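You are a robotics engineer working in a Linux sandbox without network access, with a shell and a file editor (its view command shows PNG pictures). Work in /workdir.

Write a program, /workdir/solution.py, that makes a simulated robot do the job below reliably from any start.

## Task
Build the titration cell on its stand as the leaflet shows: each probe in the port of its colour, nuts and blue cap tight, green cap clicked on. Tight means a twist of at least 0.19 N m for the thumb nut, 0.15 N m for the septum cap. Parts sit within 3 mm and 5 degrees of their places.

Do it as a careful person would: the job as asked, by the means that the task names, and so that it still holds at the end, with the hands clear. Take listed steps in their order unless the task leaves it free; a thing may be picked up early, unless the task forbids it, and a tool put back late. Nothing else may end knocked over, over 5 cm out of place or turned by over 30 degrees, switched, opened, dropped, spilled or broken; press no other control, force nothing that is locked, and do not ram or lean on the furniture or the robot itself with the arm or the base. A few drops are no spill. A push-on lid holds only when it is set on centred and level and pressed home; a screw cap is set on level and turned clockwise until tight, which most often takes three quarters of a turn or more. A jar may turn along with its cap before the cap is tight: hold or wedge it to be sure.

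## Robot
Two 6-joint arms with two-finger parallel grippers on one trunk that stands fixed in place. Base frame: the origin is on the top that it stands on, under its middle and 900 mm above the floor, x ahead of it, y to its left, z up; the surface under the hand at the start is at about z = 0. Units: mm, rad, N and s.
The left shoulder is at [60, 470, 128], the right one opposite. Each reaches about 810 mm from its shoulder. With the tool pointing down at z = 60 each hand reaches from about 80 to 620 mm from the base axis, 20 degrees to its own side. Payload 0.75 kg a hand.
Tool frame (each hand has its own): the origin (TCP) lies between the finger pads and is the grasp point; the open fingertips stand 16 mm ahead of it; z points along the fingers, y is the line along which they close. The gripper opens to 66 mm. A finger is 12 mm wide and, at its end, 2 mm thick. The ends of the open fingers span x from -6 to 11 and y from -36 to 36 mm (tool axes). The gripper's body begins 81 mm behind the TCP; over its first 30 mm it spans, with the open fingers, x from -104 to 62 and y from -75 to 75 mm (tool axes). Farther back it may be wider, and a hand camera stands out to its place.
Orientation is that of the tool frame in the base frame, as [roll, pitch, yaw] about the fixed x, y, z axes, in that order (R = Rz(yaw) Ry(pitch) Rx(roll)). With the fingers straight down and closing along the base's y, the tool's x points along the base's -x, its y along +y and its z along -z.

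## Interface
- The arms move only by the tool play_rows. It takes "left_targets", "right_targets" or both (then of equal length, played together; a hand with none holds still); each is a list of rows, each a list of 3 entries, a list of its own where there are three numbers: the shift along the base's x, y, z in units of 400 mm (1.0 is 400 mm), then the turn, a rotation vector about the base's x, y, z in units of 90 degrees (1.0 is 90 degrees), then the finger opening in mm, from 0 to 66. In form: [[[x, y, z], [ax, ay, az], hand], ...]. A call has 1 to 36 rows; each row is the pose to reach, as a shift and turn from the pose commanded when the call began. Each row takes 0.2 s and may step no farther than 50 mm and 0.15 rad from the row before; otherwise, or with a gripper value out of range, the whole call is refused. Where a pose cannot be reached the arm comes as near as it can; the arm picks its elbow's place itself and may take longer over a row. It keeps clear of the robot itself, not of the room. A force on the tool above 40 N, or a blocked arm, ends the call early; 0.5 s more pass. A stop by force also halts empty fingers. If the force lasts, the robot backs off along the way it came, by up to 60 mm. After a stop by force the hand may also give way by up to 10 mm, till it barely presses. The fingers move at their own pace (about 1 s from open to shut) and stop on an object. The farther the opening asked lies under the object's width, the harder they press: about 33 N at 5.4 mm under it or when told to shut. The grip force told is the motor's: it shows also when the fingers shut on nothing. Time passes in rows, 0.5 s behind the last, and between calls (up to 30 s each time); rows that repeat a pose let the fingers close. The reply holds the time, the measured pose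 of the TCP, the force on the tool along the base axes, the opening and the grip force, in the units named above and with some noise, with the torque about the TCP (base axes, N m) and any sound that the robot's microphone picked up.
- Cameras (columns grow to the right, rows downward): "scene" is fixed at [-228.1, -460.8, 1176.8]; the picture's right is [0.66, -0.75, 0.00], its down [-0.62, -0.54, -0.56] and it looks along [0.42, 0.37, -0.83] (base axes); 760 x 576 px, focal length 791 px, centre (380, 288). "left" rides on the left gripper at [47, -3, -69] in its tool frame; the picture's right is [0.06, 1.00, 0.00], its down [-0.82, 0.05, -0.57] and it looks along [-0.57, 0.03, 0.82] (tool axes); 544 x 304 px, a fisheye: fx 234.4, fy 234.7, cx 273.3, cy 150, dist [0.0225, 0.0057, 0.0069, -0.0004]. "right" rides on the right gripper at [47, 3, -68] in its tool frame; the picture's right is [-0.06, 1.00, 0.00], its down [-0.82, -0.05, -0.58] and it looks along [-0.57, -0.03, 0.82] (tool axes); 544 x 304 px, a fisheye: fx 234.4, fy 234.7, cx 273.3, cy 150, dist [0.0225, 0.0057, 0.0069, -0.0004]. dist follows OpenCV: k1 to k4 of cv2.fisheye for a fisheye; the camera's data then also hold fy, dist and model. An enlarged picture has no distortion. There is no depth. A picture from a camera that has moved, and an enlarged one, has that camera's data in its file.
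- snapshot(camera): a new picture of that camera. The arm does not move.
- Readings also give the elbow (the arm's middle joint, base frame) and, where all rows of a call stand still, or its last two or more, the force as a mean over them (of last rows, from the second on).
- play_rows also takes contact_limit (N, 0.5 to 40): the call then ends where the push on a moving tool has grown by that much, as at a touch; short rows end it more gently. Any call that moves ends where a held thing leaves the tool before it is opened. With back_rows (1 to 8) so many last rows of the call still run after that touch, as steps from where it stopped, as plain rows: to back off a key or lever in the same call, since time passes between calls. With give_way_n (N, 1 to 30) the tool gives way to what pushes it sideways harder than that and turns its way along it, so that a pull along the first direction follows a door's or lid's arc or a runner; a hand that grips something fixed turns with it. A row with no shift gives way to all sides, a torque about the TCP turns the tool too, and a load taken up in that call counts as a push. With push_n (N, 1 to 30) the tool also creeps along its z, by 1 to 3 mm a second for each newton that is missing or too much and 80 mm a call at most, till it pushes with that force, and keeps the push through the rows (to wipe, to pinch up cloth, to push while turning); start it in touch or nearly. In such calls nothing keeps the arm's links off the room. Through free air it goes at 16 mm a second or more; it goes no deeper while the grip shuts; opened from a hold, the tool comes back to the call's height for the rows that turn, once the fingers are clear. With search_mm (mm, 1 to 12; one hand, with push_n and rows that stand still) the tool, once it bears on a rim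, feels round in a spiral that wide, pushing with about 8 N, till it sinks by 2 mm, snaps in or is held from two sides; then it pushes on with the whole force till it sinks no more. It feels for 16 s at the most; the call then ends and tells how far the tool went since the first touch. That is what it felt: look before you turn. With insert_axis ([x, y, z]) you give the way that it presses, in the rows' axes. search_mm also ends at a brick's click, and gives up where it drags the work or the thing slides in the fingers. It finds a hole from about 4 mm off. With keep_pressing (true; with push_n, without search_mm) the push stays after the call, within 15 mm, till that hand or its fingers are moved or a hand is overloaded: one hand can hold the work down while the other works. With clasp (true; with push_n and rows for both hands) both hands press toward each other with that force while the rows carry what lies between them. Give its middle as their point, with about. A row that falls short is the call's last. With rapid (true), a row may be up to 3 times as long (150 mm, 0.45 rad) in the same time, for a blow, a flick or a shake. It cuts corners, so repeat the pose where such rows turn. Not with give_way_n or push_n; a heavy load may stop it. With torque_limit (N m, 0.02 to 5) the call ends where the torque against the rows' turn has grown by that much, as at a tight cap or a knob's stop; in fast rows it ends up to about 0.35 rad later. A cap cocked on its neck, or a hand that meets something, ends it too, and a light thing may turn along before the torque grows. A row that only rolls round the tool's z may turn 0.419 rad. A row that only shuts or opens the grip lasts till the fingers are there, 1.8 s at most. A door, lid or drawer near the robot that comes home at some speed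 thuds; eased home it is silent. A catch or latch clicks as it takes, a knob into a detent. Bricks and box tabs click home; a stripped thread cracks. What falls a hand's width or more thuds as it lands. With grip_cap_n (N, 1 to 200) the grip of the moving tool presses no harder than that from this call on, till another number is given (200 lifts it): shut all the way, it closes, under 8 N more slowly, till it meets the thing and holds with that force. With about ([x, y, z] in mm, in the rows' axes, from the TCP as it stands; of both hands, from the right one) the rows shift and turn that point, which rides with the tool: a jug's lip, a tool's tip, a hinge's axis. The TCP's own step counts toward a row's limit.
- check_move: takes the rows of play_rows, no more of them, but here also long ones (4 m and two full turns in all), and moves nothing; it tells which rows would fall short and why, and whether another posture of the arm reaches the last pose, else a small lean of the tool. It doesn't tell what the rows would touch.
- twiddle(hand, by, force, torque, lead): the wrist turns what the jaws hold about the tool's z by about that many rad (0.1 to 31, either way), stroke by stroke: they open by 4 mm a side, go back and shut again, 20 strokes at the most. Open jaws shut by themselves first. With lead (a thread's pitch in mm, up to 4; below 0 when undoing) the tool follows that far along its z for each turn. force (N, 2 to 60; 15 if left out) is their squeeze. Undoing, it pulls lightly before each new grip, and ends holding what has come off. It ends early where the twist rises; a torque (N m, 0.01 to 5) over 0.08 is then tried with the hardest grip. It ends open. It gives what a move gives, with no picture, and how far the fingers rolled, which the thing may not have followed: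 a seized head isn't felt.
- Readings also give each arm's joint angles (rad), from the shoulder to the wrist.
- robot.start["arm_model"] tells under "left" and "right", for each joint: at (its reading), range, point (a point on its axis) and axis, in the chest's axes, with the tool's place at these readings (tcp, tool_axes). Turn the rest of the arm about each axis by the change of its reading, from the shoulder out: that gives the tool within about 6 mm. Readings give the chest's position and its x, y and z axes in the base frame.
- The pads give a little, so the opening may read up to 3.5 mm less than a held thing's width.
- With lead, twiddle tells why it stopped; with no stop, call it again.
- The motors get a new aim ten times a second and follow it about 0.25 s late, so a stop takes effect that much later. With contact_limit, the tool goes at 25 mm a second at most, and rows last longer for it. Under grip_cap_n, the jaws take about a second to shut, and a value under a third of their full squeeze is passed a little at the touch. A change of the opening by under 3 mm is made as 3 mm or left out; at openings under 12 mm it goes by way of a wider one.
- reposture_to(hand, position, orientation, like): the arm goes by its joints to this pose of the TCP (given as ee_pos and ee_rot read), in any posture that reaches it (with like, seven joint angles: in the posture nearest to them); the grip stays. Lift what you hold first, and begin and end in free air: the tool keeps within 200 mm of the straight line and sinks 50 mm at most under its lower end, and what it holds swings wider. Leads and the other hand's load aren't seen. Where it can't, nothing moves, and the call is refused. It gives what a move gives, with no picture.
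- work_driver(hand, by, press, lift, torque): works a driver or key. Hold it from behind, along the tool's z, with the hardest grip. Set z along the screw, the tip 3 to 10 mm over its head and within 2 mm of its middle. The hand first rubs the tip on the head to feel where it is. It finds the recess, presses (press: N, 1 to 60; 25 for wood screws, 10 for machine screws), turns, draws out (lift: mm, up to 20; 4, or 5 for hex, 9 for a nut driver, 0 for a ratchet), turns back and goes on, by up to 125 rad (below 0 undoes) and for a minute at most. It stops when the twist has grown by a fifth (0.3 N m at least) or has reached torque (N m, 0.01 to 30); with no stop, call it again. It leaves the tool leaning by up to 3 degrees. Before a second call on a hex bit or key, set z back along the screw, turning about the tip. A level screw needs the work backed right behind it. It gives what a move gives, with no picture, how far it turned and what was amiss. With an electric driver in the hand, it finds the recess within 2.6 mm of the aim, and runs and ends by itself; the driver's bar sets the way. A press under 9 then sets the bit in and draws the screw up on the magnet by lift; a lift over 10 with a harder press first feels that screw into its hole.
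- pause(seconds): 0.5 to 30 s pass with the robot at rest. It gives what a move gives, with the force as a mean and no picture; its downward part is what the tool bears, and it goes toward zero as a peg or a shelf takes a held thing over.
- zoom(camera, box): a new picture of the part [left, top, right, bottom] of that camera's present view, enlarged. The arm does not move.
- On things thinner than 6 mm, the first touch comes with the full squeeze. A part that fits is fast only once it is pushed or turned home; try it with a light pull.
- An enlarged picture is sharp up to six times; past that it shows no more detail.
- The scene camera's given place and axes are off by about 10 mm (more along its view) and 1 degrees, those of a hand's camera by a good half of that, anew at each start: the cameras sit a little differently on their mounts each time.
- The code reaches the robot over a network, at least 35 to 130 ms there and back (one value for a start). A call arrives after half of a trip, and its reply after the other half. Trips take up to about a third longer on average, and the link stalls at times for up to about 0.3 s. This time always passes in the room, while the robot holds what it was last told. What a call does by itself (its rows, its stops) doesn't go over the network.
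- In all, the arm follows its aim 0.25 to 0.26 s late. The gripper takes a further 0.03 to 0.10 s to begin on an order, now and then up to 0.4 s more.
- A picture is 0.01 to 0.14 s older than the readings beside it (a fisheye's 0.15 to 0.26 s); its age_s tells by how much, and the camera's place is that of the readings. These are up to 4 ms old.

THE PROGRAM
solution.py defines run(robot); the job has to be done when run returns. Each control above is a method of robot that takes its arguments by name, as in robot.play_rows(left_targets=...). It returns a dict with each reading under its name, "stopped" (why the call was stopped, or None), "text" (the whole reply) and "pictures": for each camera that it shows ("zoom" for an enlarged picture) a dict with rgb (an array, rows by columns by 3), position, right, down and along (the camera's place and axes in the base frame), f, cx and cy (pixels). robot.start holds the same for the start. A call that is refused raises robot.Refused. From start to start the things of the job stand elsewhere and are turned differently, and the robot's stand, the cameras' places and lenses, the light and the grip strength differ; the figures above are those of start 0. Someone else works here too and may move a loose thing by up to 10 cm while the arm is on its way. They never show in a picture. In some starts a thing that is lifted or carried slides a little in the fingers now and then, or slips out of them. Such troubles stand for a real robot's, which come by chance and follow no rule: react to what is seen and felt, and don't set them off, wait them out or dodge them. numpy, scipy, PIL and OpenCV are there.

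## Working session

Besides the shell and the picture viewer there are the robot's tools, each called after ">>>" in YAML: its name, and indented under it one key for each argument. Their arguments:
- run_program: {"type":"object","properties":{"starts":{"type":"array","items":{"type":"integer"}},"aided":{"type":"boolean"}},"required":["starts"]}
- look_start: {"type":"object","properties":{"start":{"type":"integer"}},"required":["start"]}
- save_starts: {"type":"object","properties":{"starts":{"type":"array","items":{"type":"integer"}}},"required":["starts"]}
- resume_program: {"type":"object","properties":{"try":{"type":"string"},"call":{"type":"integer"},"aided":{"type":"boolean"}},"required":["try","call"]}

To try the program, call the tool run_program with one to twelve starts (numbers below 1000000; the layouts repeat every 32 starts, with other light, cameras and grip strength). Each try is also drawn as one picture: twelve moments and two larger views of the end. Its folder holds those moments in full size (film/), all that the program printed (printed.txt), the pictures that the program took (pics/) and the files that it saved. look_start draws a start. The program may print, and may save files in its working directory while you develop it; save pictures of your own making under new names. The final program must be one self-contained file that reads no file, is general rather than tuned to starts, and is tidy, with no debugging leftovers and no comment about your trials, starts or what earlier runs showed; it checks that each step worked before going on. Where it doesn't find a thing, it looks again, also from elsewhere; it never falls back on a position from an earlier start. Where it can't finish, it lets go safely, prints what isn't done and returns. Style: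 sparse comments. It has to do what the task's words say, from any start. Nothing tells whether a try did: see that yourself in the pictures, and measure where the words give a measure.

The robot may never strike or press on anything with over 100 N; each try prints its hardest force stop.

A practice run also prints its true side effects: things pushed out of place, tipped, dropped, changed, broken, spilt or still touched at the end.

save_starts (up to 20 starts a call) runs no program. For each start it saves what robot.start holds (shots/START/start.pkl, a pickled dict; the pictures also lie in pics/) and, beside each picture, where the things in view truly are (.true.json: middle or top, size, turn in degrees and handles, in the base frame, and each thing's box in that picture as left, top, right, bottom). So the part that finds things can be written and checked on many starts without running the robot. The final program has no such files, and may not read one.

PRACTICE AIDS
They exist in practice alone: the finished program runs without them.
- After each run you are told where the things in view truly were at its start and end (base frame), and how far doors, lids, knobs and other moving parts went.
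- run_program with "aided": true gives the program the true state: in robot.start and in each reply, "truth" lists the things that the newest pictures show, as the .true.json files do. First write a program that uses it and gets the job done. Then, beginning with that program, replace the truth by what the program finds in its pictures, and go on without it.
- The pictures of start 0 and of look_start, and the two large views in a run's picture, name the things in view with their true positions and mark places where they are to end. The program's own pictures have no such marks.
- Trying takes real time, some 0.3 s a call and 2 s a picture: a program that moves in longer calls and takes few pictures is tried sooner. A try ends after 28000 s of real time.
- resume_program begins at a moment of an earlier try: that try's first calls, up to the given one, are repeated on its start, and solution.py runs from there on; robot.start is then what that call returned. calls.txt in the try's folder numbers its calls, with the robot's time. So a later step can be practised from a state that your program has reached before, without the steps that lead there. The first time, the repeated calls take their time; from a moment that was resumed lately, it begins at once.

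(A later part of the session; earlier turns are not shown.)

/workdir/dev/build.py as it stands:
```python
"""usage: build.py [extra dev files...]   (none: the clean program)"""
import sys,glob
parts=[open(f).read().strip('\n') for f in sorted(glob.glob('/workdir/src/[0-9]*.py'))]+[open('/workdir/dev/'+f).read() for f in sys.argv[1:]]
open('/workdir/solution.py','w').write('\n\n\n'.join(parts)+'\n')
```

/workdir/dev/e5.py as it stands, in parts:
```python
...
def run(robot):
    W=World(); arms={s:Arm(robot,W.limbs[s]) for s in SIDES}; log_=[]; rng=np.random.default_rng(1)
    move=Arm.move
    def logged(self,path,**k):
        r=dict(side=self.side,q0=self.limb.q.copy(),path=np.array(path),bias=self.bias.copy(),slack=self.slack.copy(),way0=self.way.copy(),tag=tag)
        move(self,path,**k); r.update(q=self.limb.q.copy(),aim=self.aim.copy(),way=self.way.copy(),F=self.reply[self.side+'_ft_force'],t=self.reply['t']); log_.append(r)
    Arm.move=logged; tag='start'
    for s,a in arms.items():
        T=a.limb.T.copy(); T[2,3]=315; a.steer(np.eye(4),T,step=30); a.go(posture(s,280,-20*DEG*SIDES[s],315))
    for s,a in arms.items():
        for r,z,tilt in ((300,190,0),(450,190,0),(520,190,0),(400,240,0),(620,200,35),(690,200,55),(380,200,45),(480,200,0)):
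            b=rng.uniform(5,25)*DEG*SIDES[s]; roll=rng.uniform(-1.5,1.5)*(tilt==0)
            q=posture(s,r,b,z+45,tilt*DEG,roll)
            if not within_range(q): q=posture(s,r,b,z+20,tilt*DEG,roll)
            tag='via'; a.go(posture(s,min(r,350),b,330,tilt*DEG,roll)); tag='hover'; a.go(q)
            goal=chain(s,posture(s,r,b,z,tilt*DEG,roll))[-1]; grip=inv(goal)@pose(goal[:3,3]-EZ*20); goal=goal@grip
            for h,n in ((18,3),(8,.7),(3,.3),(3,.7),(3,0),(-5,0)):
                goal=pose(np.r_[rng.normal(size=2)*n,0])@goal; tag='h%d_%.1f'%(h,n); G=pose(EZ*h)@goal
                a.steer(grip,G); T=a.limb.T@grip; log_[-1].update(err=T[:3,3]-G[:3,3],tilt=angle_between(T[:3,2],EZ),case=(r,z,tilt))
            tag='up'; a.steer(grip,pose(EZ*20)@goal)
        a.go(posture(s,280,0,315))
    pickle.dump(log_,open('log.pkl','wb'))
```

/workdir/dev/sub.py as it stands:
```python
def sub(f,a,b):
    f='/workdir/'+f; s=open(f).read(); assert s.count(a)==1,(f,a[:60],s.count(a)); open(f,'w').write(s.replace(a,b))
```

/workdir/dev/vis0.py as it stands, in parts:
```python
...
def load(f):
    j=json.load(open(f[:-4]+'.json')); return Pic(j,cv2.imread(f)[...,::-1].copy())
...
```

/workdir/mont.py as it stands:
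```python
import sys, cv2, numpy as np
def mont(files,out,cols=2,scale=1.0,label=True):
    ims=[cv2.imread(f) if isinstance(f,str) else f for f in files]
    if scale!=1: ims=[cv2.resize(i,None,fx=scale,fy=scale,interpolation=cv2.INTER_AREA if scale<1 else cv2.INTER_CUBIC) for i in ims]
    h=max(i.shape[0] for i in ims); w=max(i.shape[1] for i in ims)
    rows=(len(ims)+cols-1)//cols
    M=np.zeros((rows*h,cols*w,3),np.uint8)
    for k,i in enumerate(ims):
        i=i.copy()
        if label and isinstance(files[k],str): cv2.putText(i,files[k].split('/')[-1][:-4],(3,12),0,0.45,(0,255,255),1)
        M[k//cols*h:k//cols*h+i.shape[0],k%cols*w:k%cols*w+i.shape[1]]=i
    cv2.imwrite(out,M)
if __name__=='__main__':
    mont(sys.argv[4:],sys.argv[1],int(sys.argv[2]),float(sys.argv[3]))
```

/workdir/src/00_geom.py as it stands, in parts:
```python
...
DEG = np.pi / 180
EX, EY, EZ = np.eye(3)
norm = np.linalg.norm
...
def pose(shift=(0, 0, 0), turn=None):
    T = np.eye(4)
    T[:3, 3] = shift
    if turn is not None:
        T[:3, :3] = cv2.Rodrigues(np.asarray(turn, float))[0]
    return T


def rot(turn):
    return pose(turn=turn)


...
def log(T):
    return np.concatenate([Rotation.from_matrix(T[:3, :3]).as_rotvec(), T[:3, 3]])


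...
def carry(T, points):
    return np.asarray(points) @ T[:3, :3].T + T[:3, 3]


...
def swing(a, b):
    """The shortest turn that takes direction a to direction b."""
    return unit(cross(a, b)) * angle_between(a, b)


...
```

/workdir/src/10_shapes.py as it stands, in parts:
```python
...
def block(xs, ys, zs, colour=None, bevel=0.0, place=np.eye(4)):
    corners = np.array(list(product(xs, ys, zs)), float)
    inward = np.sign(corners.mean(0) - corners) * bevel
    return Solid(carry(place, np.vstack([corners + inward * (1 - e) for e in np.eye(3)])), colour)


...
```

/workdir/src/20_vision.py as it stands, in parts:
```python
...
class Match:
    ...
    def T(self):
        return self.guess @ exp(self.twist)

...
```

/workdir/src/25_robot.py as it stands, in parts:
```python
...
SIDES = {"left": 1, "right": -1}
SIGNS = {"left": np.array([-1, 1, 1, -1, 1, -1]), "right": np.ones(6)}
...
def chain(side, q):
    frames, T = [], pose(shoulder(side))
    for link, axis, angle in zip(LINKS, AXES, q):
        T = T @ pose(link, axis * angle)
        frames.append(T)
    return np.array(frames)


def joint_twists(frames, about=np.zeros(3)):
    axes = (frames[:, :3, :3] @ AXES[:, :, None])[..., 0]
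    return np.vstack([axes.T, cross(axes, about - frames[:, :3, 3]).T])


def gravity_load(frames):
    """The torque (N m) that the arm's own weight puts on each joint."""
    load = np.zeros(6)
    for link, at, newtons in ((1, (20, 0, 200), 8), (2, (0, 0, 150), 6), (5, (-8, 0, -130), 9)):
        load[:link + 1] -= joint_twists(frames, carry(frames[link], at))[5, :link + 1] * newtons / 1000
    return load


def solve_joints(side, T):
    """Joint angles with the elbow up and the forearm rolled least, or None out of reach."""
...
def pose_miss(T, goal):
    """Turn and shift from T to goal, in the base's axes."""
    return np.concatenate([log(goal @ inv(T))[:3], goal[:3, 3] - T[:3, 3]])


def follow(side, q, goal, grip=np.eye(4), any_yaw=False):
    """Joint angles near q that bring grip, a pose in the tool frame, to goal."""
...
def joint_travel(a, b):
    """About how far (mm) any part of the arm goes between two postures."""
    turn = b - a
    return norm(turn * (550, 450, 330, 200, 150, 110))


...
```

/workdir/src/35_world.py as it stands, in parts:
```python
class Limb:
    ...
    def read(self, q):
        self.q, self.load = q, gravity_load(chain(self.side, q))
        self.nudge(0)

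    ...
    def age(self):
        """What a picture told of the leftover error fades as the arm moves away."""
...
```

>>> run_program:
  starts: [1,8,9,18]

```text
start 1: the program ran to its end; ended at 292 s after 151 calls; force stops 0; side effects: none; picture: runs/009_start1/film.png
truly, at the start (base frame, mm): cell stirrer stand middle [271.0, 177.0, 77.0], turned -88.0 degrees; centring ring middle [402.0, 342.0, 8.0], turned -102.0 degrees; glass titration cell middle [119.0, 302.0, 41.0], turned 87.0 degrees; stirring cross middle [525.0, -226.0, 6.0], turned 74.0 degrees; seal ring middle [214.0, 567.0, 6.0], turned 103.0 degrees; cell head middle [388.0, 509.0, 16.0], turned 91.0 degrees; rubber septum middle [528.0, 129.0, 7.0], turned 14.0 degrees; drying tube middle [410.0, -65.0, 101.0], turned -89.0 degrees; platinum electrode middle [412.0, -165.0, 67.0], turned -89.0 degrees; dosing tip middle [411.0, -115.0, 63.0], turned -89.0 degrees; drain tube middle [410.0, -15.0, 63.0], turned -89.0 degrees; thumb nut middle [425.0, 230.0, 9.0], turned 57.0 degrees; thumb nut middle [82.0, -9.0, 9.0], turned 109.0 degrees; thumb nut middle [423.0, -302.0, 9.0], turned -2.0 degrees; septum cap middle [212.0, -143.0, 13.0], turned 132.0 degrees; vent cap middle [266.0, -134.0, 14.0], turned 8.0 degrees
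truly, at the end (base frame, mm): cell stirrer stand middle [271.0, 177.0, 77.0], turned -88.0 degrees; centring ring middle [402.0, 342.0, 8.0], turned -102.0 degrees; glass titration cell middle [119.0, 302.0, 41.0], turned 87.0 degrees; stirring cross middle [525.0, -226.0, 6.0], turned 74.0 degrees; seal ring middle [214.0, 567.0, 6.0], turned 103.0 degrees; cell head middle [388.0, 509.0, 16.0], turned 91.0 degrees; rubber septum middle [528.0, 129.0, 7.0], turned 14.0 degrees; drying tube middle [410.0, -65.0, 101.0], turned -89.0 degrees; platinum electrode middle [412.0, -165.0, 67.0], turned -89.0 degrees; dosing tip middle [411.0, -115.0, 63.0], turned -89.0 degrees; drain tube middle [410.0, -15.0, 63.0], turned -89.0 degrees; thumb nut middle [425.0, 230.0, 9.0], turned 57.0 degrees; thumb nut middle [82.0, -9.0, 9.0], turned 109.0 degrees; thumb nut middle [423.0, -302.0, 9.0], turned -2.0 degrees; septum cap middle [212.0, -143.0, 13.0], turned 132.0 degrees; vent cap middle [266.0, -134.0, 14.0], turned 8.0 degrees

start 8: the program ran to its end; ended at 305 s after 151 calls; force stops 0; side effects: none; picture: runs/009_start8/film.png
truly, at the start (base frame, mm): cell stirrer stand middle [180.0, 132.0, 77.0], turned 87.0 degrees; centring ring middle [466.0, 238.0, 8.0], turned -153.0 degrees; glass titration cell middle [275.0, 350.0, 41.0], turned -100.0 degrees; stirring cross middle [355.0, 181.0, 6.0], turned -124.0 degrees; seal ring middle [219.0, 502.0, 6.0], turned 140.0 degrees; cell head middle [444.0, 431.0, 16.0], turned -50.0 degrees; rubber septum middle [281.0, 256.0, 7.0], turned -135.0 degrees; drying tube middle [420.0, -70.0, 101.0], turned -90.0 degrees; platinum electrode middle [420.0, -170.0, 67.0], turned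 -90.0 degrees; dosing tip middle [420.0, -120.0, 63.0], turned -90.0 degrees; drain tube middle [420.0, -20.0, 63.0], turned -90.0 degrees; thumb nut middle [284.0, -9.0, 13.0], turned -112.0 degrees; thumb nut middle [184.0, -71.0, 9.0], turned -78.0 degrees; thumb nut middle [251.0, -263.0, 9.0], turned -109.0 degrees; septum cap middle [499.0, 60.0, 11.0], turned -3.0 degrees; vent cap middle [540.0, -72.0, 10.0], turned 133.0 degrees
truly, at the end (base frame, mm): cell stirrer stand middle [180.0, 132.0, 77.0], turned 87.0 degrees; centring ring middle [466.0, 238.0, 8.0], turned -153.0 degrees; glass titration cell middle [275.0, 350.0, 41.0], turned -100.0 degrees; stirring cross middle [355.0, 181.0, 6.0], turned -124.0 degrees; seal ring middle [219.0, 502.0, 6.0], turned 140.0 degrees; cell head middle [444.0, 431.0, 16.0], turned -50.0 degrees; rubber septum middle [281.0, 256.0, 7.0], turned -135.0 degrees; drying tube middle [420.0, -70.0, 101.0], turned -90.0 degrees; platinum electrode middle [420.0, -170.0, 67.0], turned -90.0 degrees; dosing tip middle [420.0, -120.0, 63.0], turned -90.0 degrees; drain tube middle [420.0, -20.0, 63.0], turned -90.0 degrees; thumb nut middle [284.0, -9.0, 13.0], turned -112.0 degrees; thumb nut middle [184.0, -71.0, 9.0], turned -78.0 degrees; thumb nut middle [251.0, -263.0, 9.0], turned -109.0 degrees; septum cap middle [499.0, 60.0, 11.0], turned -3.0 degrees; vent cap middle [540.0, -72.0, 10.0], turned 133.0 degrees

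start 9: the program ran to its end; ended at 290 s after 151 calls; force stops 0; side effects: none; picture: runs/009_start9/film.png
truly, at the start (base frame, mm): cell stirrer stand middle [333.0, 141.0, 77.0], turned -89.0 degrees; centring ring middle [486.0, 177.0, 8.0], turned -5.0 degrees; glass titration cell middle [245.0, 340.0, 41.0], turned -67.0 degrees; stirring cross middle [274.0, -185.0, 10.0], turned 5.0 degrees; seal ring middle [213.0, 528.0, 6.0], turned 110.0 degrees; cell head middle [461.0, 489.0, 16.0], turned -41.0 degrees; rubber septum middle [175.0, -80.0, 7.0], turned -116.0 degrees; drying tube middle [420.0, -70.0, 101.0], turned -90.0 degrees; platinum electrode middle [420.0, -170.0, 67.0], turned -90.0 degrees; dosing tip middle [420.0, -120.0, 63.0], turned -90.0 degrees; drain tube middle [420.0, -20.0, 63.0], turned -90.0 degrees; thumb nut middle [345.0, -17.0, 13.0], turned -36.0 degrees; thumb nut middle [143.0, -130.0, 9.0], turned -173.0 degrees; thumb nut middle [382.0, -139.0, 13.0], turned 113.0 degrees; septum cap middle [510.0, 77.0, 11.0], turned 87.0 degrees; vent cap middle [549.0, -123.0, 10.0], turned -123.0 degrees
truly, at the end (base frame, mm): cell stirrer stand middle [333.0, 141.0, 77.0], turned -89.0 degrees; centring ring middle [486.0, 177.0, 8.0], turned -5.0 degrees; glass titration cell middle [245.0, 340.0, 41.0], turned -67.0 degrees; stirring cross middle [274.0, -185.0, 10.0], turned 5.0 degrees; seal ring middle [213.0, 528.0, 6.0], turned 110.0 degrees; cell head middle [461.0, 489.0, 16.0], turned -41.0 degrees; rubber septum middle [175.0, -80.0, 7.0], turned -116.0 degrees; drying tube middle [420.0, -70.0, 101.0], turned -90.0 degrees; platinum electrode middle [420.0, -170.0, 67.0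], turned -90.0 degrees; dosing tip middle [420.0, -120.0, 63.0], turned -90.0 degrees; drain tube middle [420.0, -20.0, 63.0], turned -90.0 degrees; thumb nut middle [345.0, -17.0, 13.0], turned -36.0 degrees; thumb nut middle [143.0, -130.0, 9.0], turned -173.0 degrees; thumb nut middle [382.0, -139.0, 13.0], turned 113.0 degrees; septum cap middle [510.0, 77.0, 11.0], turned 87.0 degrees; vent cap middle [549.0, -123.0, 10.0], turned -123.0 degrees

start 18: the program ran to its end; ended at 305 s after 151 calls; force stops 0; side effects: none; picture: runs/009_start18/film.png
truly, at the start (base frame, mm): cell stirrer stand middle [220.0, 151.0, 77.0], turned -93.0 degrees; centring ring middle [419.0, 231.0, 8.0], turned 74.0 degrees; glass titration cell middle [268.0, 328.0, 41.0], turned 58.0 degrees; stirring cross middle [19.0, -86.0, 6.0], turned 88.0 degrees; seal ring middle [234.0, 527.0, 6.0], turned -9.0 degrees; cell head middle [528.0, 464.0, 16.0], turned -136.0 degrees; drying tube middle [370.0, -70.0, 101.0], turned -90.0 degrees; platinum electrode middle [370.0, -170.0, 67.0], turned -90.0 degrees; dosing tip middle [370.0, -120.0, 63.0], turned -90.0 degrees; drain tube middle [370.0, -20.0, 63.0], turned -90.0 degrees; thumb nut middle [402.0, 124.0, 9.0], turned -10.0 degrees; thumb nut middle [98.0, -72.0, 9.0], turned -58.0 degrees; thumb nut middle [101.0, -205.0, 9.0], turned 151.0 degrees; septum cap middle [304.0, -143.0, 15.0], turned -116.0 degrees; vent cap middle [238.0, -192.0, 14.0], turned -27.0 degrees; probe holder middle [290.0, -95.0, 37.0], turned -90.0 degrees
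truly, at the end (base frame, mm): cell stirrer stand middle [220.0, 151.0, 77.0], turned -93.0 degrees; centring ring middle [419.0, 231.0, 8.0], turned 74.0 degrees; glass titration cell middle [268.0, 328.0, 41.0], turned 58.0 degrees; stirring cross middle [19.0, -86.0, 6.0], turned 88.0 degrees; seal ring middle [234.0, 527.0, 6.0], turned -9.0 degrees; cell head middle [528.0, 464.0, 16.0], turned -136.0 degrees; rubber septum middle [448.0, -16.0, 7.0], turned 140.0 degrees; drying tube middle [370.0, -70.0, 101.0], turned -90.0 degrees; platinum electrode middle [370.0, -170.0, 67.0], turned -90.0 degrees; dosing tip middle [370.0, -120.0, 63.0], turned -90.0 degrees; drain tube middle [370.0, -20.0, 63.0], turned -90.0 degrees; thumb nut middle [402.0, 124.0, 9.0], turned -10.0 degrees; thumb nut middle [98.0, -72.0, 9.0], turned -58.0 degrees; thumb nut middle [101.0, -205.0, 9.0], turned 151.0 degrees; septum cap middle [304.0, -143.0, 15.0], turned -116.0 degrees; vent cap middle [238.0, -192.0, 14.0], turned -27.0 degrees
```

```bash
cd /workdir/dev; cat > a5.py <<'EOF'
from lib import *
L=[r for f in sorted(glob.glob(f'../runs/{sys.argv[1]}_start*/log.pkl')) for r in pickle.load(open(f,'rb'))]
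for tag in ['via','hover']:
    e=np.array([chain(r['side'],r['q'])[-1][:3,3]-chain(r['side'],r['path'][-1])[-1][:3,3] for r in L if r['tag']==tag]); print(tag,'xy',np.percentile(norm(e[:,:2],axis=1),[50,90,100]),'z',np.percentile(e[:,2],[0,10,50,90,100]))
for tag in ['h18_3.0','h8_0.7','h3_0.3','h3_0.7','h3_0.0','h-5_0.0']:
    R=[r for r in L if r['tag']==tag]; e=np.array([r['err'] for r in R]); j=np.array([abs(r['q']-r['path'][-1]) for r in R])*1000
    print(tag,'xy',np.percentile(norm(e[:,:2],axis=1),[50,90,100]),'z',np.percentile(abs(e[:,2]),[50,90,100]),'tilt',np.percentile([r['tilt']/DEG for r in R],[50,100]),'joint90',np.percentile(j,90,axis=0).round(1))
for c in sorted({r['case'] for r in L if 'case' in r}):
    R=[r for r in L if r.get('case')==c and r['tag'] in('h3_0.3','h8_0.7','h-5_0.0')]; e=np.array([r['err'] for r in R]); print(c,np.percentile(norm(e[:,:2],axis=1),[50,90,100]),np.percentile(abs(e[:,2]),[50,90,100]),(np.mean([r['slack'] for r in R],0)*1000).round(1))
if len(sys.argv)>2:
  for r in L[int(sys.argv[2]):][:20]:
    lag=follow(r['side'],r['q'],r['aim'])-r['q']
    print('%-8s'%r['tag'],'want',((r['path'][-1]-r['q0'])*1000).round(0)[:5],'late',((r['path'][-1]-r['q'])*1000).round(1)[:5],'lag',(lag*1000).round(0)[:5],r.get('err',np.zeros(0)).round(1))
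EOF
python a5.py 009 13
```

```text
via xy [ 3.23  6.51 10.92] z [-3.5  -1.92  2.45 12.01 15.1 ]
hover xy [2.74 5.84 8.72] z [-19.7  -16.06  -2.8    0.7    3.  ]
h18_3.0 xy [1.52 3.25 4.93] z [2.5  6.81 9.  ] tilt [0.42 1.24] joint90 [ 5.  12.7 14.3 11.3 12.6  9.4]
h8_0.7 xy [0.87 1.54 3.17] z [ 0.65  2.88 10.8 ] tilt [0.27 1.2 ] joint90 [ 3.5  6.1 11.9  8.   9.7  6.9]
h3_0.3 xy [0.78 1.97 2.73] z [0.9 3.5 7.7] tilt [0.23 0.83] joint90 [ 2.9  5.8 10.7  8.1  8.8  8.8]
h3_0.7 xy [1.33 2.85 4.34] z [ 0.8   3.87 10.31] tilt [0.39 1.78] joint90 [ 4.5  5.8 11.7  7.1  9.9 10.3]
h3_0.0 xy [1.07 2.13 3.48] z [1.15 4.05 8.3 ] tilt [0.33 1.68] joint90 [ 2.7  5.7 10.6  9.4  8.  10.6]
h-5_0.0 xy [0.94 2.19 4.39] z [0.9  2.07 5.4 ] tilt [0.24 1.08] joint90 [3.3 5.2 9.7 7.4 6.6 8.9]
(300, 190, 0) [0.72 1.64 2.51] [0.5 1.3 2.9] [3.3 9.5 9.2 2.9 5.7 3.7]
(380, 200, 45) [0.9  1.62 2.39] [0.55 1.27 2.5 ] [ 2.3 11.8  6.   3.4  3.   3.3]
(400, 240, 0) [0.85 1.9  2.73] [0.9 2.1 2.7] [ 2.5 11.3  7.   2.8  3.6  3.2]
(450, 190, 0) [0.8  1.47 2.27] [0.7  1.77 2.6 ] [2.1 9.8 5.9 2.3 3.9 3.6]
(480, 200, 0) [0.76 1.43 1.98] [0.9  1.84 7.6 ] [ 2.1 12.1  6.   2.1  3.7  2.1]
(520, 190, 0) [1.01 1.8  4.39] [ 0.55  4.5  10.8 ] [ 3.2 11.8  6.1  2.6  4.2  3.5]
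(620, 200, 35) [0.82 1.97 2.36] [0.95 4.32 7.7 ] [ 2.1 14.4  6.5  2.1  3.8  3.1]
(690, 200, 55) [1.15 2.1  2.76] [1.5  4.32 5.4 ] [ 2.  16.6  7.2  2.   2.9  2.6]
via      want [ -62.  217. -653.    2.  425.] late [  5.    5.8 -14.8  -0.1  35.3] lag [-11.   0.   0.  14.   3.] []
hover    want [   5.  304. -100.   -0. -177.] late [ 0.9  7.3 -9.3 -1.6  1.8] lag [-5.  7. -9. 13. -1.] []
h18_3.0  want [ -1.  -3.  96.  -2. -94.] late [ 0.1 -1.7 -3.5  3.3  0.6] lag [-10. -13.  -3.  14.  -1.] [-0.3 -0.9 -1.8]
h8_0.7   want [ -0.  -5.  35.   3. -34.] late [  0.5  -5.3  16.6  -1.3 -13.5] lag [ -9. -18.  13.  16. -14.] [0.8 0.2 2.6]
h3_0.3   want [  0.  -5.  33.  -1. -30.] late [  0.6   3.8 -11.1  -1.9   9. ] lag [ -9. -16.   2.  11.  -5.] [-0.7  0.  -1.6]
h3_0.7   want [  2.   8. -17.  -2.  11.] late [-5.6 -0.5  0.4  2.  -2.6] lag [-11.   4.  -5.  13.  -2.] [-0.9  1.9 -0.1]
h3_0.0   want [-6. -0.  0.  2. -3.] late [ 4.4 -1.7  2.9 -6.5 -2.2] lag [-9.  2. -2. 12. -9.] [ 0.3 -0.5  0.1]
h-5_0.0  want [  4.  -1.  29.  -7. -29.] late [-1.4  0.2  2.   5.1  1.6] lag [ -8. -15.   5.  13.  -9.] [ 0.9 -0.3  0.7]
up       want [ -1.   1. -83.   5.  85.] late [  2.2   0.8 -11.2  -3.6   3.8] lag [ -8.   5. -16.  13.   3.] []
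via      want [ -46. -289.  -22.   -4.  304.] late [ -5.5 -20.7  52.1   6.1 -41.2] lag [-14. -36.  36.  16. -38.] []
hover    want [  -5.  611. -503.    6. -118.] late [ -1.1 -27.2  45.1   0.6 -21.5] lag [-15. -43.  81.  20. -72.] []
h18_3.0  want [ 11. -27.  52.   1. -28.] late [  7.4   9.8 -48.7  -5.9  18.1] lag [ -5. -53.  53.  14. -54.] [-3.2 -3.1 -9. ]
h8_0.7   want [  7. -13.  26.  -6. -34.] late [ 1.1 -3.4  5.6 -6.8 -5. ] lag [ -4. -57.  59.  10. -59.] [-0.2  0.8 -0.1]
h3_0.3   want [  1.  -6.  27.  -7. -24.] late [-2.2 -2.   1.8  4.7  2.6] lag [ -6. -59.  61.  13. -56.] [ 0.9  0.2 -0.5]
h3_0.7   want [-3.  1. -3.  5.  5.] late [ 3.6  5.9 -9.1 -3.8 -4.2] lag [-12. -53.  44.  21. -48.] [-2.5 -1.5  0.4]
h3_0.0   want [ 4.  6. -9. -4. -4.] late [ 0.8  4.2 17.3 -1.7 -0.9] lag [ -5. -44.  61.  11. -57.] [2.3 0.3 7.3]
h-5_0.0  want [  1.  -5.  60.  -2. -35.] late [ -1.5   9.9 -30.2   0.7   5.6] lag [ -6. -49.  48.  12. -51.] [-4.4 -0.1 -3.8]
up       want [  -1.   47. -183.    1.  121.] late [ 3.  10.3  4.  -0.5 -0.5] lag [-11. -29.  44.  21. -43.] []
via      want [ 143. -628.  570.   -1.   72.] late [ -1.4  21.4 -38.7 -14.4  42.6] lag [ -5. -17.  13.   6.  -0.] []
hover    want [ -1. 158. -61. -14. -72.] late [  6.4  10.5  -8.2 -12.2   5.9] lag [-6.  3. -3. -1. -3.] []
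```

```bash
cd /workdir/dev; cat > a6.py <<'EOF'
from lib import *
from scipy.optimize import least_squares
out=[]
for f in sorted(glob.glob(f'../runs/009_start*/log.pkl')):
  A=pickle.load(open(f,'rb'))
  for side in SIDES:
    L=[r for r in A if r['side']==side]
    def lags(x): return np.array([solve_joints(side,pose(x[3:6])@r['aim']@rot(x[:3]/1000))-r['q'] if solve_joints(side,pose(x[3:6])@r['aim']@rot(x[:3]/1000)) is not None else np.zeros(6) for r in L])*1000
    way=np.array([r['way'] for r in L]); load=np.array([gravity_load(chain(side,r['q'])) for r in L])
    def res(x): return np.r_[(lags(x)-way*x[6:12]-load*x[12:18]).ravel(),x[12:18]*.01]
    x=least_squares(res,np.zeros(18),loss='soft_l1',f_scale=3).x; R=res(x)[:-6].reshape(-1,6)
    print(f[-16:-8],side[0],'off',x[:6].round(1),'d',x[6:12].round(1),'g',x[13:17].round(1),'res',(1.48*np.median(abs(R),0)).round(1))
    for r,l,ld in zip(L,lags(x),load): r['lag']=l; r['load']=ld; r['fit']=x
    out.append(L)
pickle.dump(out,open('../tmp/lags.pkl','wb'))
for r,p in zip(out[0][11:42],out[0][10:]): print('%-8s'%r['tag'],'moved',((r['q']-r['q0'])*1000).round(0),'lag',r['lag'].round(0),r['F'])
EOF
python a6.py
```

```text
9_start1 l off [ 14.5 -11.3  -0.5  -0.3   0.6   6.2] d [ 2.1 10.1  6.2  1.8  3.8  2.6] g [-2.5 -2.4 -2.4 -7. ] res [2.1 3.3 5.5 2.7 4.1 3.4]
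9_start1 r off [-12.6 -10.4  -0.9  -1.4  -0.7   6.8] d [ 2.5 10.   6.1  1.7  3.4  1.8] g [-2.9 -1.6 22.5  1.9] res [2.3 4.6 5.2 2.6 3.6 3.1]
_start18 l off [ 15.7 -10.4  -1.    0.2   0.1   7.5] d [ 2.1 11.3  8.2  1.3  2.   0.5] g [ -2.8  -2.3 -11.3  -8. ] res [1.4 4.4 4.  2.4 3.6 3.2]
_start18 r off [-14.4 -10.3   1.6  -0.8  -0.6   6.7] d [ 2.3 12.1  7.4  1.5  3.7  1.3] g [-3.  -1.3 28.  -6.5] res [1.6 4.4 3.2 3.1 3.9 3.3]
9_start8 l off [ 10.3 -16.1  -0.    0.4  -0.1   5.9] d [ 1.9 11.8  6.6  1.7  4.   1.1] g [-2.9 -2.1 -6.7 -1.2] res [1.5 5.2 3.6 2.2 3.7 2.5]
9_start8 r off [-19.  -12.5   0.5  -0.6  -0.7   9.7] d [ 2.2 11.8  6.9  1.8  2.7  0.8] g [-2.7 -2.  -1.9 -8. ] res [1.2 3.9 3.1 2.3 3.4 2.8]
9_start9 l off [18.9 -9.5 -1.8 -1.1  0.9  8.4] d [ 2.2 11.3  7.1  1.7  2.8  1.2] g [-3.1 -1.8 -8.2 -6.2] res [1.7 5.5 4.2 2.6 3.8 2.7]
9_start9 r off [-11.8 -11.5   0.7  -0.4   0.1   6.7] d [ 2.4 12.6  7.4  1.8  3.3  2.1] g [-2.9 -2.  16.9  0.9] res [1.8 4.6 3.8 2.6 4.5 2.9]
via      moved [  -67.   211.  -638.     2.   389. -1503.] lag [ -2.  -2. -19.   1.  10.  -8.] [-6.1, -1.1, -4.8]
hover    moved [   4.  296.  -91.    2. -179.   -6.] lag [  2.  -1. -18.  -0.   2.  -2.] [-5.5, -1.3, -2.3]
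h18_3.0  moved [ -1.  -1. 100.  -5. -94.  -6.] lag [ -3. -22. -10.   1.   2.  -1.] [8.7, 1.5, 2.0]
h8_0.7   moved [ -1.   0.  18.   5. -21.  -1.] lag [ -2. -28.   8.   3. -12.  -4.] [7.1, 1.3, 1.5]
h3_0.3   moved [ -0.  -9.  44.   1. -39.  -0.] lag [ -2. -26.  -3.  -2.  -3.  -5.] [9.2, 1.5, 1.1]
h3_0.7   moved [  7.   8. -17.  -4.  14.   0.] lag [ -4.  -7. -10.   0.  -0.  -6.] [-6.4, -0.3, -2.3]
h3_0.0   moved [-10.   1.  -3.   9.  -0.  -1.] lag [-2. -8. -7. -1. -7. -4.] [-4.1, -0.4, -1.6]
h-5_0.0  moved [  6.  -1.  27. -12. -30.  -1.] lag [ -1. -26.   0.   1.  -7.  -5.] [7.6, 1.4, 2.6]
up       moved [ -4.   0. -72.   9.  82.  -9.] lag [ -1.  -5. -23.   0.   5.   2.] [-6.0, -1.1, -4.2]
via      moved [ -41. -268.  -74.  -10.  346. 1575.] lag [ -4. -18. -10.   1.   2.   5.] [3.5, 0.3, 0.4]
hover    moved [  -4.  638. -548.    5.  -97.    5.] lag [ -8. -13.   4.   6. -13. -11.] [-4.8, 0.0, 0.0]
h18_3.0  moved [  4. -37. 100.   6. -46.  -8.] lag [  2. -28. -13.  -0.  -0.  -2.] [13.5, 1.5, 3.8]
h8_0.7   moved [  6.  -9.  20.   1. -29.  -7.] lag [  3. -33.  -4.  -4.  -7.  -4.] [7.5, 0.8, 0.8]
h3_0.3   moved [  3.  -4.  25. -12. -27.  -5.] lag [  1. -37.   2.  -1.  -6.  -6.] [12.8, 2.1, 3.6]
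h3_0.7   moved [-7. -5.  7.  9.  9. -3.] lag [ -6. -31. -17.   6.   2.  -2.] [2.2, 0.3, -2.5]
h3_0.0   moved [  3.   2. -26.  -2.  -3.  -3.] lag [  2. -22.  -0.  -3.  -6.  -3.] [6.6, 0.5, 3.2]
h-5_0.0  moved [  2. -15.  91.  -2. -41.  -2.] lag [  0. -31.  -4.  -2.  -5.  -3.] [12.3, 2.2, 2.7]
up       moved [  -4.   37. -187.    1.  121.   -2.] lag [ -4.   3. -35.   6.  17.  -5.] [-11.0, -1.5, -4.6]
via      moved [  144.  -649.   609.    14.    29. -2112.] lag [ -1. -23.  -2.   3.   2.  -2.] [6.2, 1.4, 3.2]
hover    moved [ -8. 148. -53.  -2. -78.   9.] lag [ -2.  -5. -13.  -5.  -3.   1.] [-4.5, -0.6, -3.0]
h18_3.0  moved [  13.  -15.  131.  -13. -102.   -2.] lag [  0. -21. -10.  -4.   2.  -8.] [6.7, 2.6, 2.6]
h8_0.7   moved [ -5.  -7.  26.  -1. -23.  -5.] lag [ -3. -23.  -5.  -2.  -5.  -3.] [6.6, 2.5, 3.3]
h3_0.3   moved [  0.  -4.  27.   1. -23.   0.] lag [ -3. -23.  -7.   6.  -5.  -7.] [7.3, 0.8, 2.9]
h3_0.7   moved [ 1. -1.  1. -0. -4.  1.] lag [ -3.  -6. -22.   8.  -1.  -8.] [-1.6, -1.0, -1.4]
h3_0.0   moved [-0.  1. -9.  6.  1. -2.] lag [ -3.  -3. -22.   3.   7.  -5.] [-3.9, -2.0, -3.2]
h-5_0.0  moved [  0.   3.  30.  -6. -26.  -7.] lag [-3. -4. -3. -6. -4. -0.] [0.6, 0.2, 3.2]
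up       moved [   0.   10. -105.    2.   93.   -7.] lag [ -4.  -4. -14.   2.   3.  -1.] [-5.6, -1.3, -3.6]
via      moved [  98. -525.  446.  -24. -527.  751.] lag [  4. -16.   0.  -5. -10.   6.] [4.4, 0.9, 3.8]
hover    moved [ -13.  958. -913.   28.  -40.  -17.] lag [ -3. -11.  -6.   3.  -7.  -7.] [-10.0, -3.9, -3.7]
h18_3.0  moved [ -1. -22. 129.  -4. -97.  -4.] lag [ -4. -44.   8.  -4. -13.  -3.] [12.3, 4.5, 2.9]
h8_0.7   moved [ -0. -23.  50.   0. -45.   7.] lag [ -4. -39.   2.   3. -10.   0.] [11.0, 4.0, 2.4]
```

```bash
cd /workdir/dev; python - <<'EOF'
from lib import *
out=pickle.load(open('../tmp/lags.pkl','rb')); R=[];Jr=[]
for L in out:
    for r in L:
        x=r['fit']; res=(r['lag']-r['way']*x[6:12]-r['load']*x[12:18]); fr=chain(r['side'],r['q']); c=joint_twists(fr,fr[-1,:3,3])@res/1000
        Z=rot(-EZ*r['q'][0])[:3,:3]; r['c']=np.r_[Z@c[:3]*1000,Z@c[3:]]; r['res']=res
for name,tags in (('same way',('h8_0.7','h3_0.3')),('small',('h3_0.7','h3_0.0')),('big',('via','hover','up'))):
    C=np.array([r['c'] for L in out for r in L if r['tag'] in tags]); J=np.array([r['res'] for L in out for r in L if r['tag'] in tags])
    print(name,'cart sd',C.std(0),'joint sd',J.std(0))
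D=np.array([b['res']-a['res'] for L in out for a,b in zip(L,L[1:]) if b['tag']=='h3_0.3']); print('diff',D.std(0)); print(np.corrcoef(D.T))
D=np.array([b['c']-a['c'] for L in out for a,b in zip(L,L[1:]) if b['tag']=='h3_0.3']); print('diff',D.std(0)); print(np.corrcoef(D.T))
for L in out[:2]:
  print(np.array([r['c'][3:] for r in L[3:30]]).T.round(1))
EOF
```

```text
same way cart sd [2.13 4.67 2.56 0.54 0.61 1.7 ] joint sd [1.55 4.25 4.53 3.28 4.19 3.98]
small cart sd [2.23 4.48 2.46 0.71 0.64 1.89] joint sd [1.67 4.09 5.02 3.26 3.78 3.62]
big cart sd [2.27 4.12 2.63 0.7  0.58 1.66] joint sd [1.94 4.06 6.4  3.34 4.81 3.96]
diff [1.74 4.84 5.29 4.13 4.93 5.04]
[[ 1.   -0.06 -0.08 -0.47 -0.01  0.47]
 [-0.06  1.   -0.5   0.07  0.51 -0.04]
 [-0.08 -0.5   1.   -0.07 -0.84  0.08]
 [-0.47  0.07 -0.07  1.    0.06 -0.71]
 [-0.01  0.51 -0.84  0.06  1.   -0.03]
 [ 0.47 -0.04  0.08 -0.71 -0.03  1.  ]]
diff [2.93 5.55 2.9  0.6  0.71 2.32]
[[ 1.    0.19 -0.12 -0.04  0.37 -0.23]
 [ 0.19  1.   -0.03  0.12 -0.07 -0.83]
 [-0.12 -0.03  1.    0.13  0.36  0.1 ]
 [-0.04  0.12  0.13  1.    0.11 -0.26]
 [ 0.37 -0.07  0.36  0.11  1.    0.06]
 [-0.23 -0.83  0.1  -0.26  0.06  1.  ]]
[[ 1.6  1.3  0.2  0.3  0.6  0.6 -0.3  0.2 -1.1 -0.1  0.5 -0.5 -0.2 -0.3 -1.1 -0.   1.1  0.9 -0.5  0.8  0.6 -0.6  0.5 -2.4  0.5  0.9  0. ]
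 [-0.7 -1.9 -0.9 -0.1 -0.8 -0.5  0.5 -0.3  0.  -0.5  0.4  0.3  0.1 -2.2 -0.6 -0.8  0.1 -0.1 -2.6 -0.5 -0.1 -0.5 -0.9 -0.5 -1.  -0.2 -0.9]
 [ 0.2  1.6  1.7 -0.5  1.  -1.9  0.4 -1.2  1.4 -1.7  0.1 -2.5 -0.2 -1.4 -1.5 -1.1  1.7 -2.7 -4.   2.   2.1  2.5  0.9  2.   1.1 -0.6  0.3]]
[[-0.  -0.4 -0.5 -1.2  0.8 -0.4  0.2  1.1 -0.2  0.6 -0.6 -0.9 -0.6 -2.1 -0.5 -0.8  0.2 -0.5 -1.7  0.7 -0.3 -0.2  0.8  0.9 -0.2  1.2  1.1]
 [-0.3 -1.1 -1.1 -1.5 -0.3 -0.3 -1.8 -1.2 -0.2 -0.7  0.8  0.6  0.1  0.4  0.5 -0.1  0.3 -0.3  0.9  0.8  1.2  0.3 -0.2  0.   0.6  0.2  0.8]
 [ 0.3  0.7 -1.3  0.6  2.4  1.1  1.4  0.7 -0.6  0.3  1.7  0.6  0.9  0.3 -0.3 -0.4 -1.8  0.2 -3.4 -3.5 -2.5  2.1  1.1  1.8  1.6 -1.2 -0.1]]
```

```bash
cd /workdir/dev; python - <<'EOF'
from lib import *
out=pickle.load(open('../tmp/lags.pkl','rb'))
def feats(r):
    fr=chain(r['side'],r['q']); f=[]
    for link,at in ((1,(0,0,0)),(1,(0,0,200)),(1,(200,0,0)),(2,(0,0,0)),(2,(0,0,150)),(5,(0,0,-130)),(5,(100,0,-130)),(5,(0,0,-30)),(5,(0,100,-130))):
        l=np.zeros(6); l[:link+1]=-joint_twists(fr,carry(fr[link],at))[5,:link+1]/1000; f.append(l)
    f=np.array(f); sg=SIDES[r['side']]
    return np.array([f[1],f[2],f[4],f[5],f[6]-f[5],f[7]-f[5],(f[8]-f[5])*sg]).T
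n=len(out); rows=[];y=[];jj=[];run=[]
for k,L in enumerate(out):
    for r in L[2:]:
        fr=chain(r['side'],r['q']); Ji=np.linalg.pinv(joint_twists(fr,fr[-1,:3,3])); R=fr[-1,:3,:3]; F=feats(r)
        off=Ji@np.block([[R,np.zeros((3,3))],[np.zeros((3,3)),np.eye(3)*1000]])
        for j in range(6):
            if abs(r['q'][j]-r['q0'][j])<.003 or r['q'][2]<.75: continue
            a=np.zeros(n*6+6*11); a[k*6:k*6+6]=off[j]; a[n*6+j*11:n*6+j*11+11]=np.r_[r['way'][j],r['way'][j]*abs(r['load'][j]),r['way'][j]*(r['tag'] in('via','hover')),r['way'][j]*(r['way0'][j]*r['way'][j]<0),F[j]]
            rows.append(a); y.append(r['lag'][j]); jj.append(j); run.append(k)
A=np.array(rows);y=np.array(y);jj=np.array(jj);run=np.array(run); w=np.ones(len(y))
for it in range(8):
    x=np.linalg.solve(A.T@(A*w[:,None])+np.eye(A.shape[1])*2e-3,A.T@(w*y)); res=y-A@x; w=1/(1+(res/6)**2)
print('d, d*load, d*big, d*reversal | upper z, upper x, fore, hand, hand x, hand z, hand y'); print(x[n*6:].reshape(6,11).round(1)); print([res[jj==j].std().round(1) for j in range(6)]); print(x[:n*6].reshape(n,6)+np.array([L[0]['fit'][:6]*[-1,-1,-1,-1,-1,-1] for L in out])*0)
print([np.percentile([r['load'][j] for L in out for r in L],[0,50,100]) for j in (1,2,4)])
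EOF
```

```text
d, d*load, d*big, d*reversal | upper z, upper x, fore, hand, hand x, hand z, hand y
[[  1.9   0.    0.4  -0.3   0.    0.    0.    0.    0.    0.    0. ]
 [  3.    1.4   0.6   0.2  -2.8  20.5 -15.3 -33.5  34.4  -1.5 -11.8]
 [ 10.   -0.9  -0.6   1.    0.    0.  -14.5 -23.5 -20.3   8.    5.5]
 [  0.   16.4   0.6   0.9   0.    0.    0.   33.2   6.3  47.6  -1.3]
 [  3.   -0.3  -0.    0.1   0.    0.    0.  -15.1   9.4 -21.7  -4.1]
 [  0.3   9.    2.6  -0.1   0.    0.    0.   -0.   12.3   0.    7.2]]
[np.float64(2.1), np.float64(2.7), np.float64(4.9), np.float64(3.6), np.float64(4.3), np.float64(4.3)]
[[ 0.14  0.03 -0.87  0.31  0.22 -0.08]
 [-0.23  2.03 -0.62 -0.73  0.18 -0.04]
 [-0.03 -0.11 -0.5   0.08  0.23 -0.12]
 [-0.38  1.68  0.15 -0.55  0.32 -0.61]
 [ 0.25  0.86  0.46 -0.08 -0.14 -0.02]
 [ 0.03  0.35  0.44  0.05 -0.06 -0.18]
 [ 0.27  0.24 -0.12 -0.33 -0.36  0.25]
 [-0.05  1.66 -0.55 -0.29  0.29 -0.01]]
[array([1.6 , 6.58, 8.74]), array([3.01, 3.64, 4.16]), array([-0.01,  0.07,  0.56])]
```

```bash
cd /workdir; cat > src/40_arm.py <<'EOF'
# ---------------------------------------------------------------- moving an arm

class Stopped(Trouble):
    """The robot ended a move early."""


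def along(start, miss, share):
    return pose(start[:3, 3] + miss[3:] * share, miss[:3] * share) @ rot(log(start)[:3])


class Arm:
    """Moves a limb. Its joints are soft and stick, so each is led by its slack in the way it goes."""
    SLACK = np.array([2.2, 3, 7, 1.7, 3.2, 1.6]) / 1000
    SLACK_PER_LOAD = np.array([0, 1.35, 0, 0, 0, 0]) / 1000
    SAG = np.array([0, -2.8, -2, 0, -5, 0]) / 1000
    STIFFNESS = np.array([43, 300, 250, 10, 40, 10])

    def __init__(self, robot, limb):
        self.robot, self.limb, self.side = robot, limb, limb.side
        self.opening, self.held = 66.0, None
        self.take(robot.start)
        self.rebase()

    def take(self, reply):
        side = self.side
        turn = Rotation.from_euler("xyz", reply[side + "_ee_rot"]).as_rotvec()
        q = np.array(reply[side + "_joint angles"])[[0, 1, 3, 4, 5, 6]] * SIGNS[side]
        self.limb.read(follow(side, q, pose(reply[side + "_ee_pos"], turn)))
        self.limb.age()
        self.limb.width, self.reply = reply[side + "_width"], reply

    def lead(self, q, way=0.0):
        load = gravity_load(chain(self.side, q))
        return q + self.SAG * load + way * (self.SLACK + self.SLACK_PER_LOAD * abs(load))

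    def rebase(self):
        """Guesses the commanded pose, from which rows count; the next moves correct the guess."""
        self.aim, self.doubt = chain(self.side, self.lead(self.limb.q))[-1], 20.0

    def play(self, aims):
        """Commands joint angles, one set per row, or more rows where the steps are too long."""
        poses = [self.aim]
        for T in (chain(self.side, q)[-1] for q in aims):
            start, miss = poses[-1], pose_miss(poses[-1], T)
            count = int(max(norm(miss[:3]) / .125, norm(miss[3:]) / 48)) + 1
            poses += [along(start, miss, (k + 1) / count) for k in range(count)]
        while len(poses) > 1:
            steps = (pose_miss(self.aim, T) for T in poses[1:37])
            rows = [[(step[3:] / 400).tolist(), (step[:3] / (np.pi / 2)).tolist(), float(self.opening)]
                    for step in takewhile(lambda step: norm(step[:3]) < 1.8, steps)]
            poses = poses[len(rows):]
            self.aim = poses[0]
            self.take(self.robot.play_rows(**{self.side + "_targets": rows}))
            if self.reply["stopped"]:
                self.rebase()
                raise Stopped(self.reply["stopped"])

    def move(self, path, push=0.0, touch=False):
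        """Goes through true joint angles, one set per row, and then presses down with push newtons."""
        start = anchor = self.limb.q
        aims, zone = [], .0012
        for q in map(self.limb.as_read, path):
            anchor = np.clip(anchor, q - zone, q + zone)
            aims.append(self.lead(q, (q - anchor) / zone))
        if push:
            frames = chain(self.side, q)
            strain = -push / 1000 * joint_twists(frames, frames[-1, :3, 3])[5] / self.STIFFNESS
            aims += [aims[-1] + strain * share for share in np.linspace(0, 1, int(push / 4) + 2)[1:]]
        self.play(aims + aims[-1:] * (3 if abs(q - start)[3] > .02 else 1))
        if not (push or touch):
            self.doubt += .06 + min(joint_travel(start, q) / 400, 1)
            gain = self.doubt / (self.doubt + 1)
            late = np.where(abs(q - anchor) > .9 * zone, q - self.limb.q, 0).clip(-.08, .08)
            miss = pose_miss(chain(self.side, q)[-1], chain(self.side, q - late)[-1])
            self.aim, self.doubt = along(self.aim, miss, gain), gain

    def go(self, *waypoints):
        """Moves by the joints, easing off at each waypoint."""
        path = [self.limb.angles]
        for q in waypoints:
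            shares = np.linspace(0, np.pi, int(joint_travel(path[-1], q) / 32) + 3)[1:]
            path += list(path[-1] + np.outer((1 - np.cos(shares)) / 2, q - path[-1]))
        self.move(path[1:])

    def steer(self, grip, *goals, any_yaw=True, step=10.0, **more):
        """Brings grip, a pose in the tool frame, to each goal in a straight line."""
        grip, path = self.limb.tool.local @ grip, [self.limb.angles]
        for goal in goals:
            start = chain(self.side, path[-1])[-1] @ grip
            miss = pose_miss(start, goal)
            if any_yaw:
                miss[:3] = swing(start[:3, 2], goal[:3, 2])
            count = int(max(norm(miss[3:]) / step, norm(miss[:3]) / .05)) + 2
            for share in np.sin(np.arange(1, count + 1) / count * np.pi / 2):
                path.append(follow(self.side, path[-1], along(start, miss, share), grip, any_yaw))
        self.move(path[1:], **more)

    def set_opening(self, opening):
        self.opening = opening
        self.play([self.lead(self.limb.q)] * 2)
EOF
python - <<'EOF'
import sys; sys.path.insert(0,'dev')
from sub import sub
sub('dev/e5.py',"bias=self.bias.copy(),slack=self.slack.copy(),way0=self.way.copy(),","slack=np.zeros(6),")
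sub('dev/e5.py',"way=self.way.copy(),","")
sub('dev/e5.py',"    for s,a in arms.items():\n        for r,z","    for s,a in list(arms.items())[:1]:\n        for r,z")
sub('dev/e5.py',"a.steer(grip,G);","a.steer(grip,G); ")
EOF
python dev/build.py e5.py
```

```text
(no output)
```

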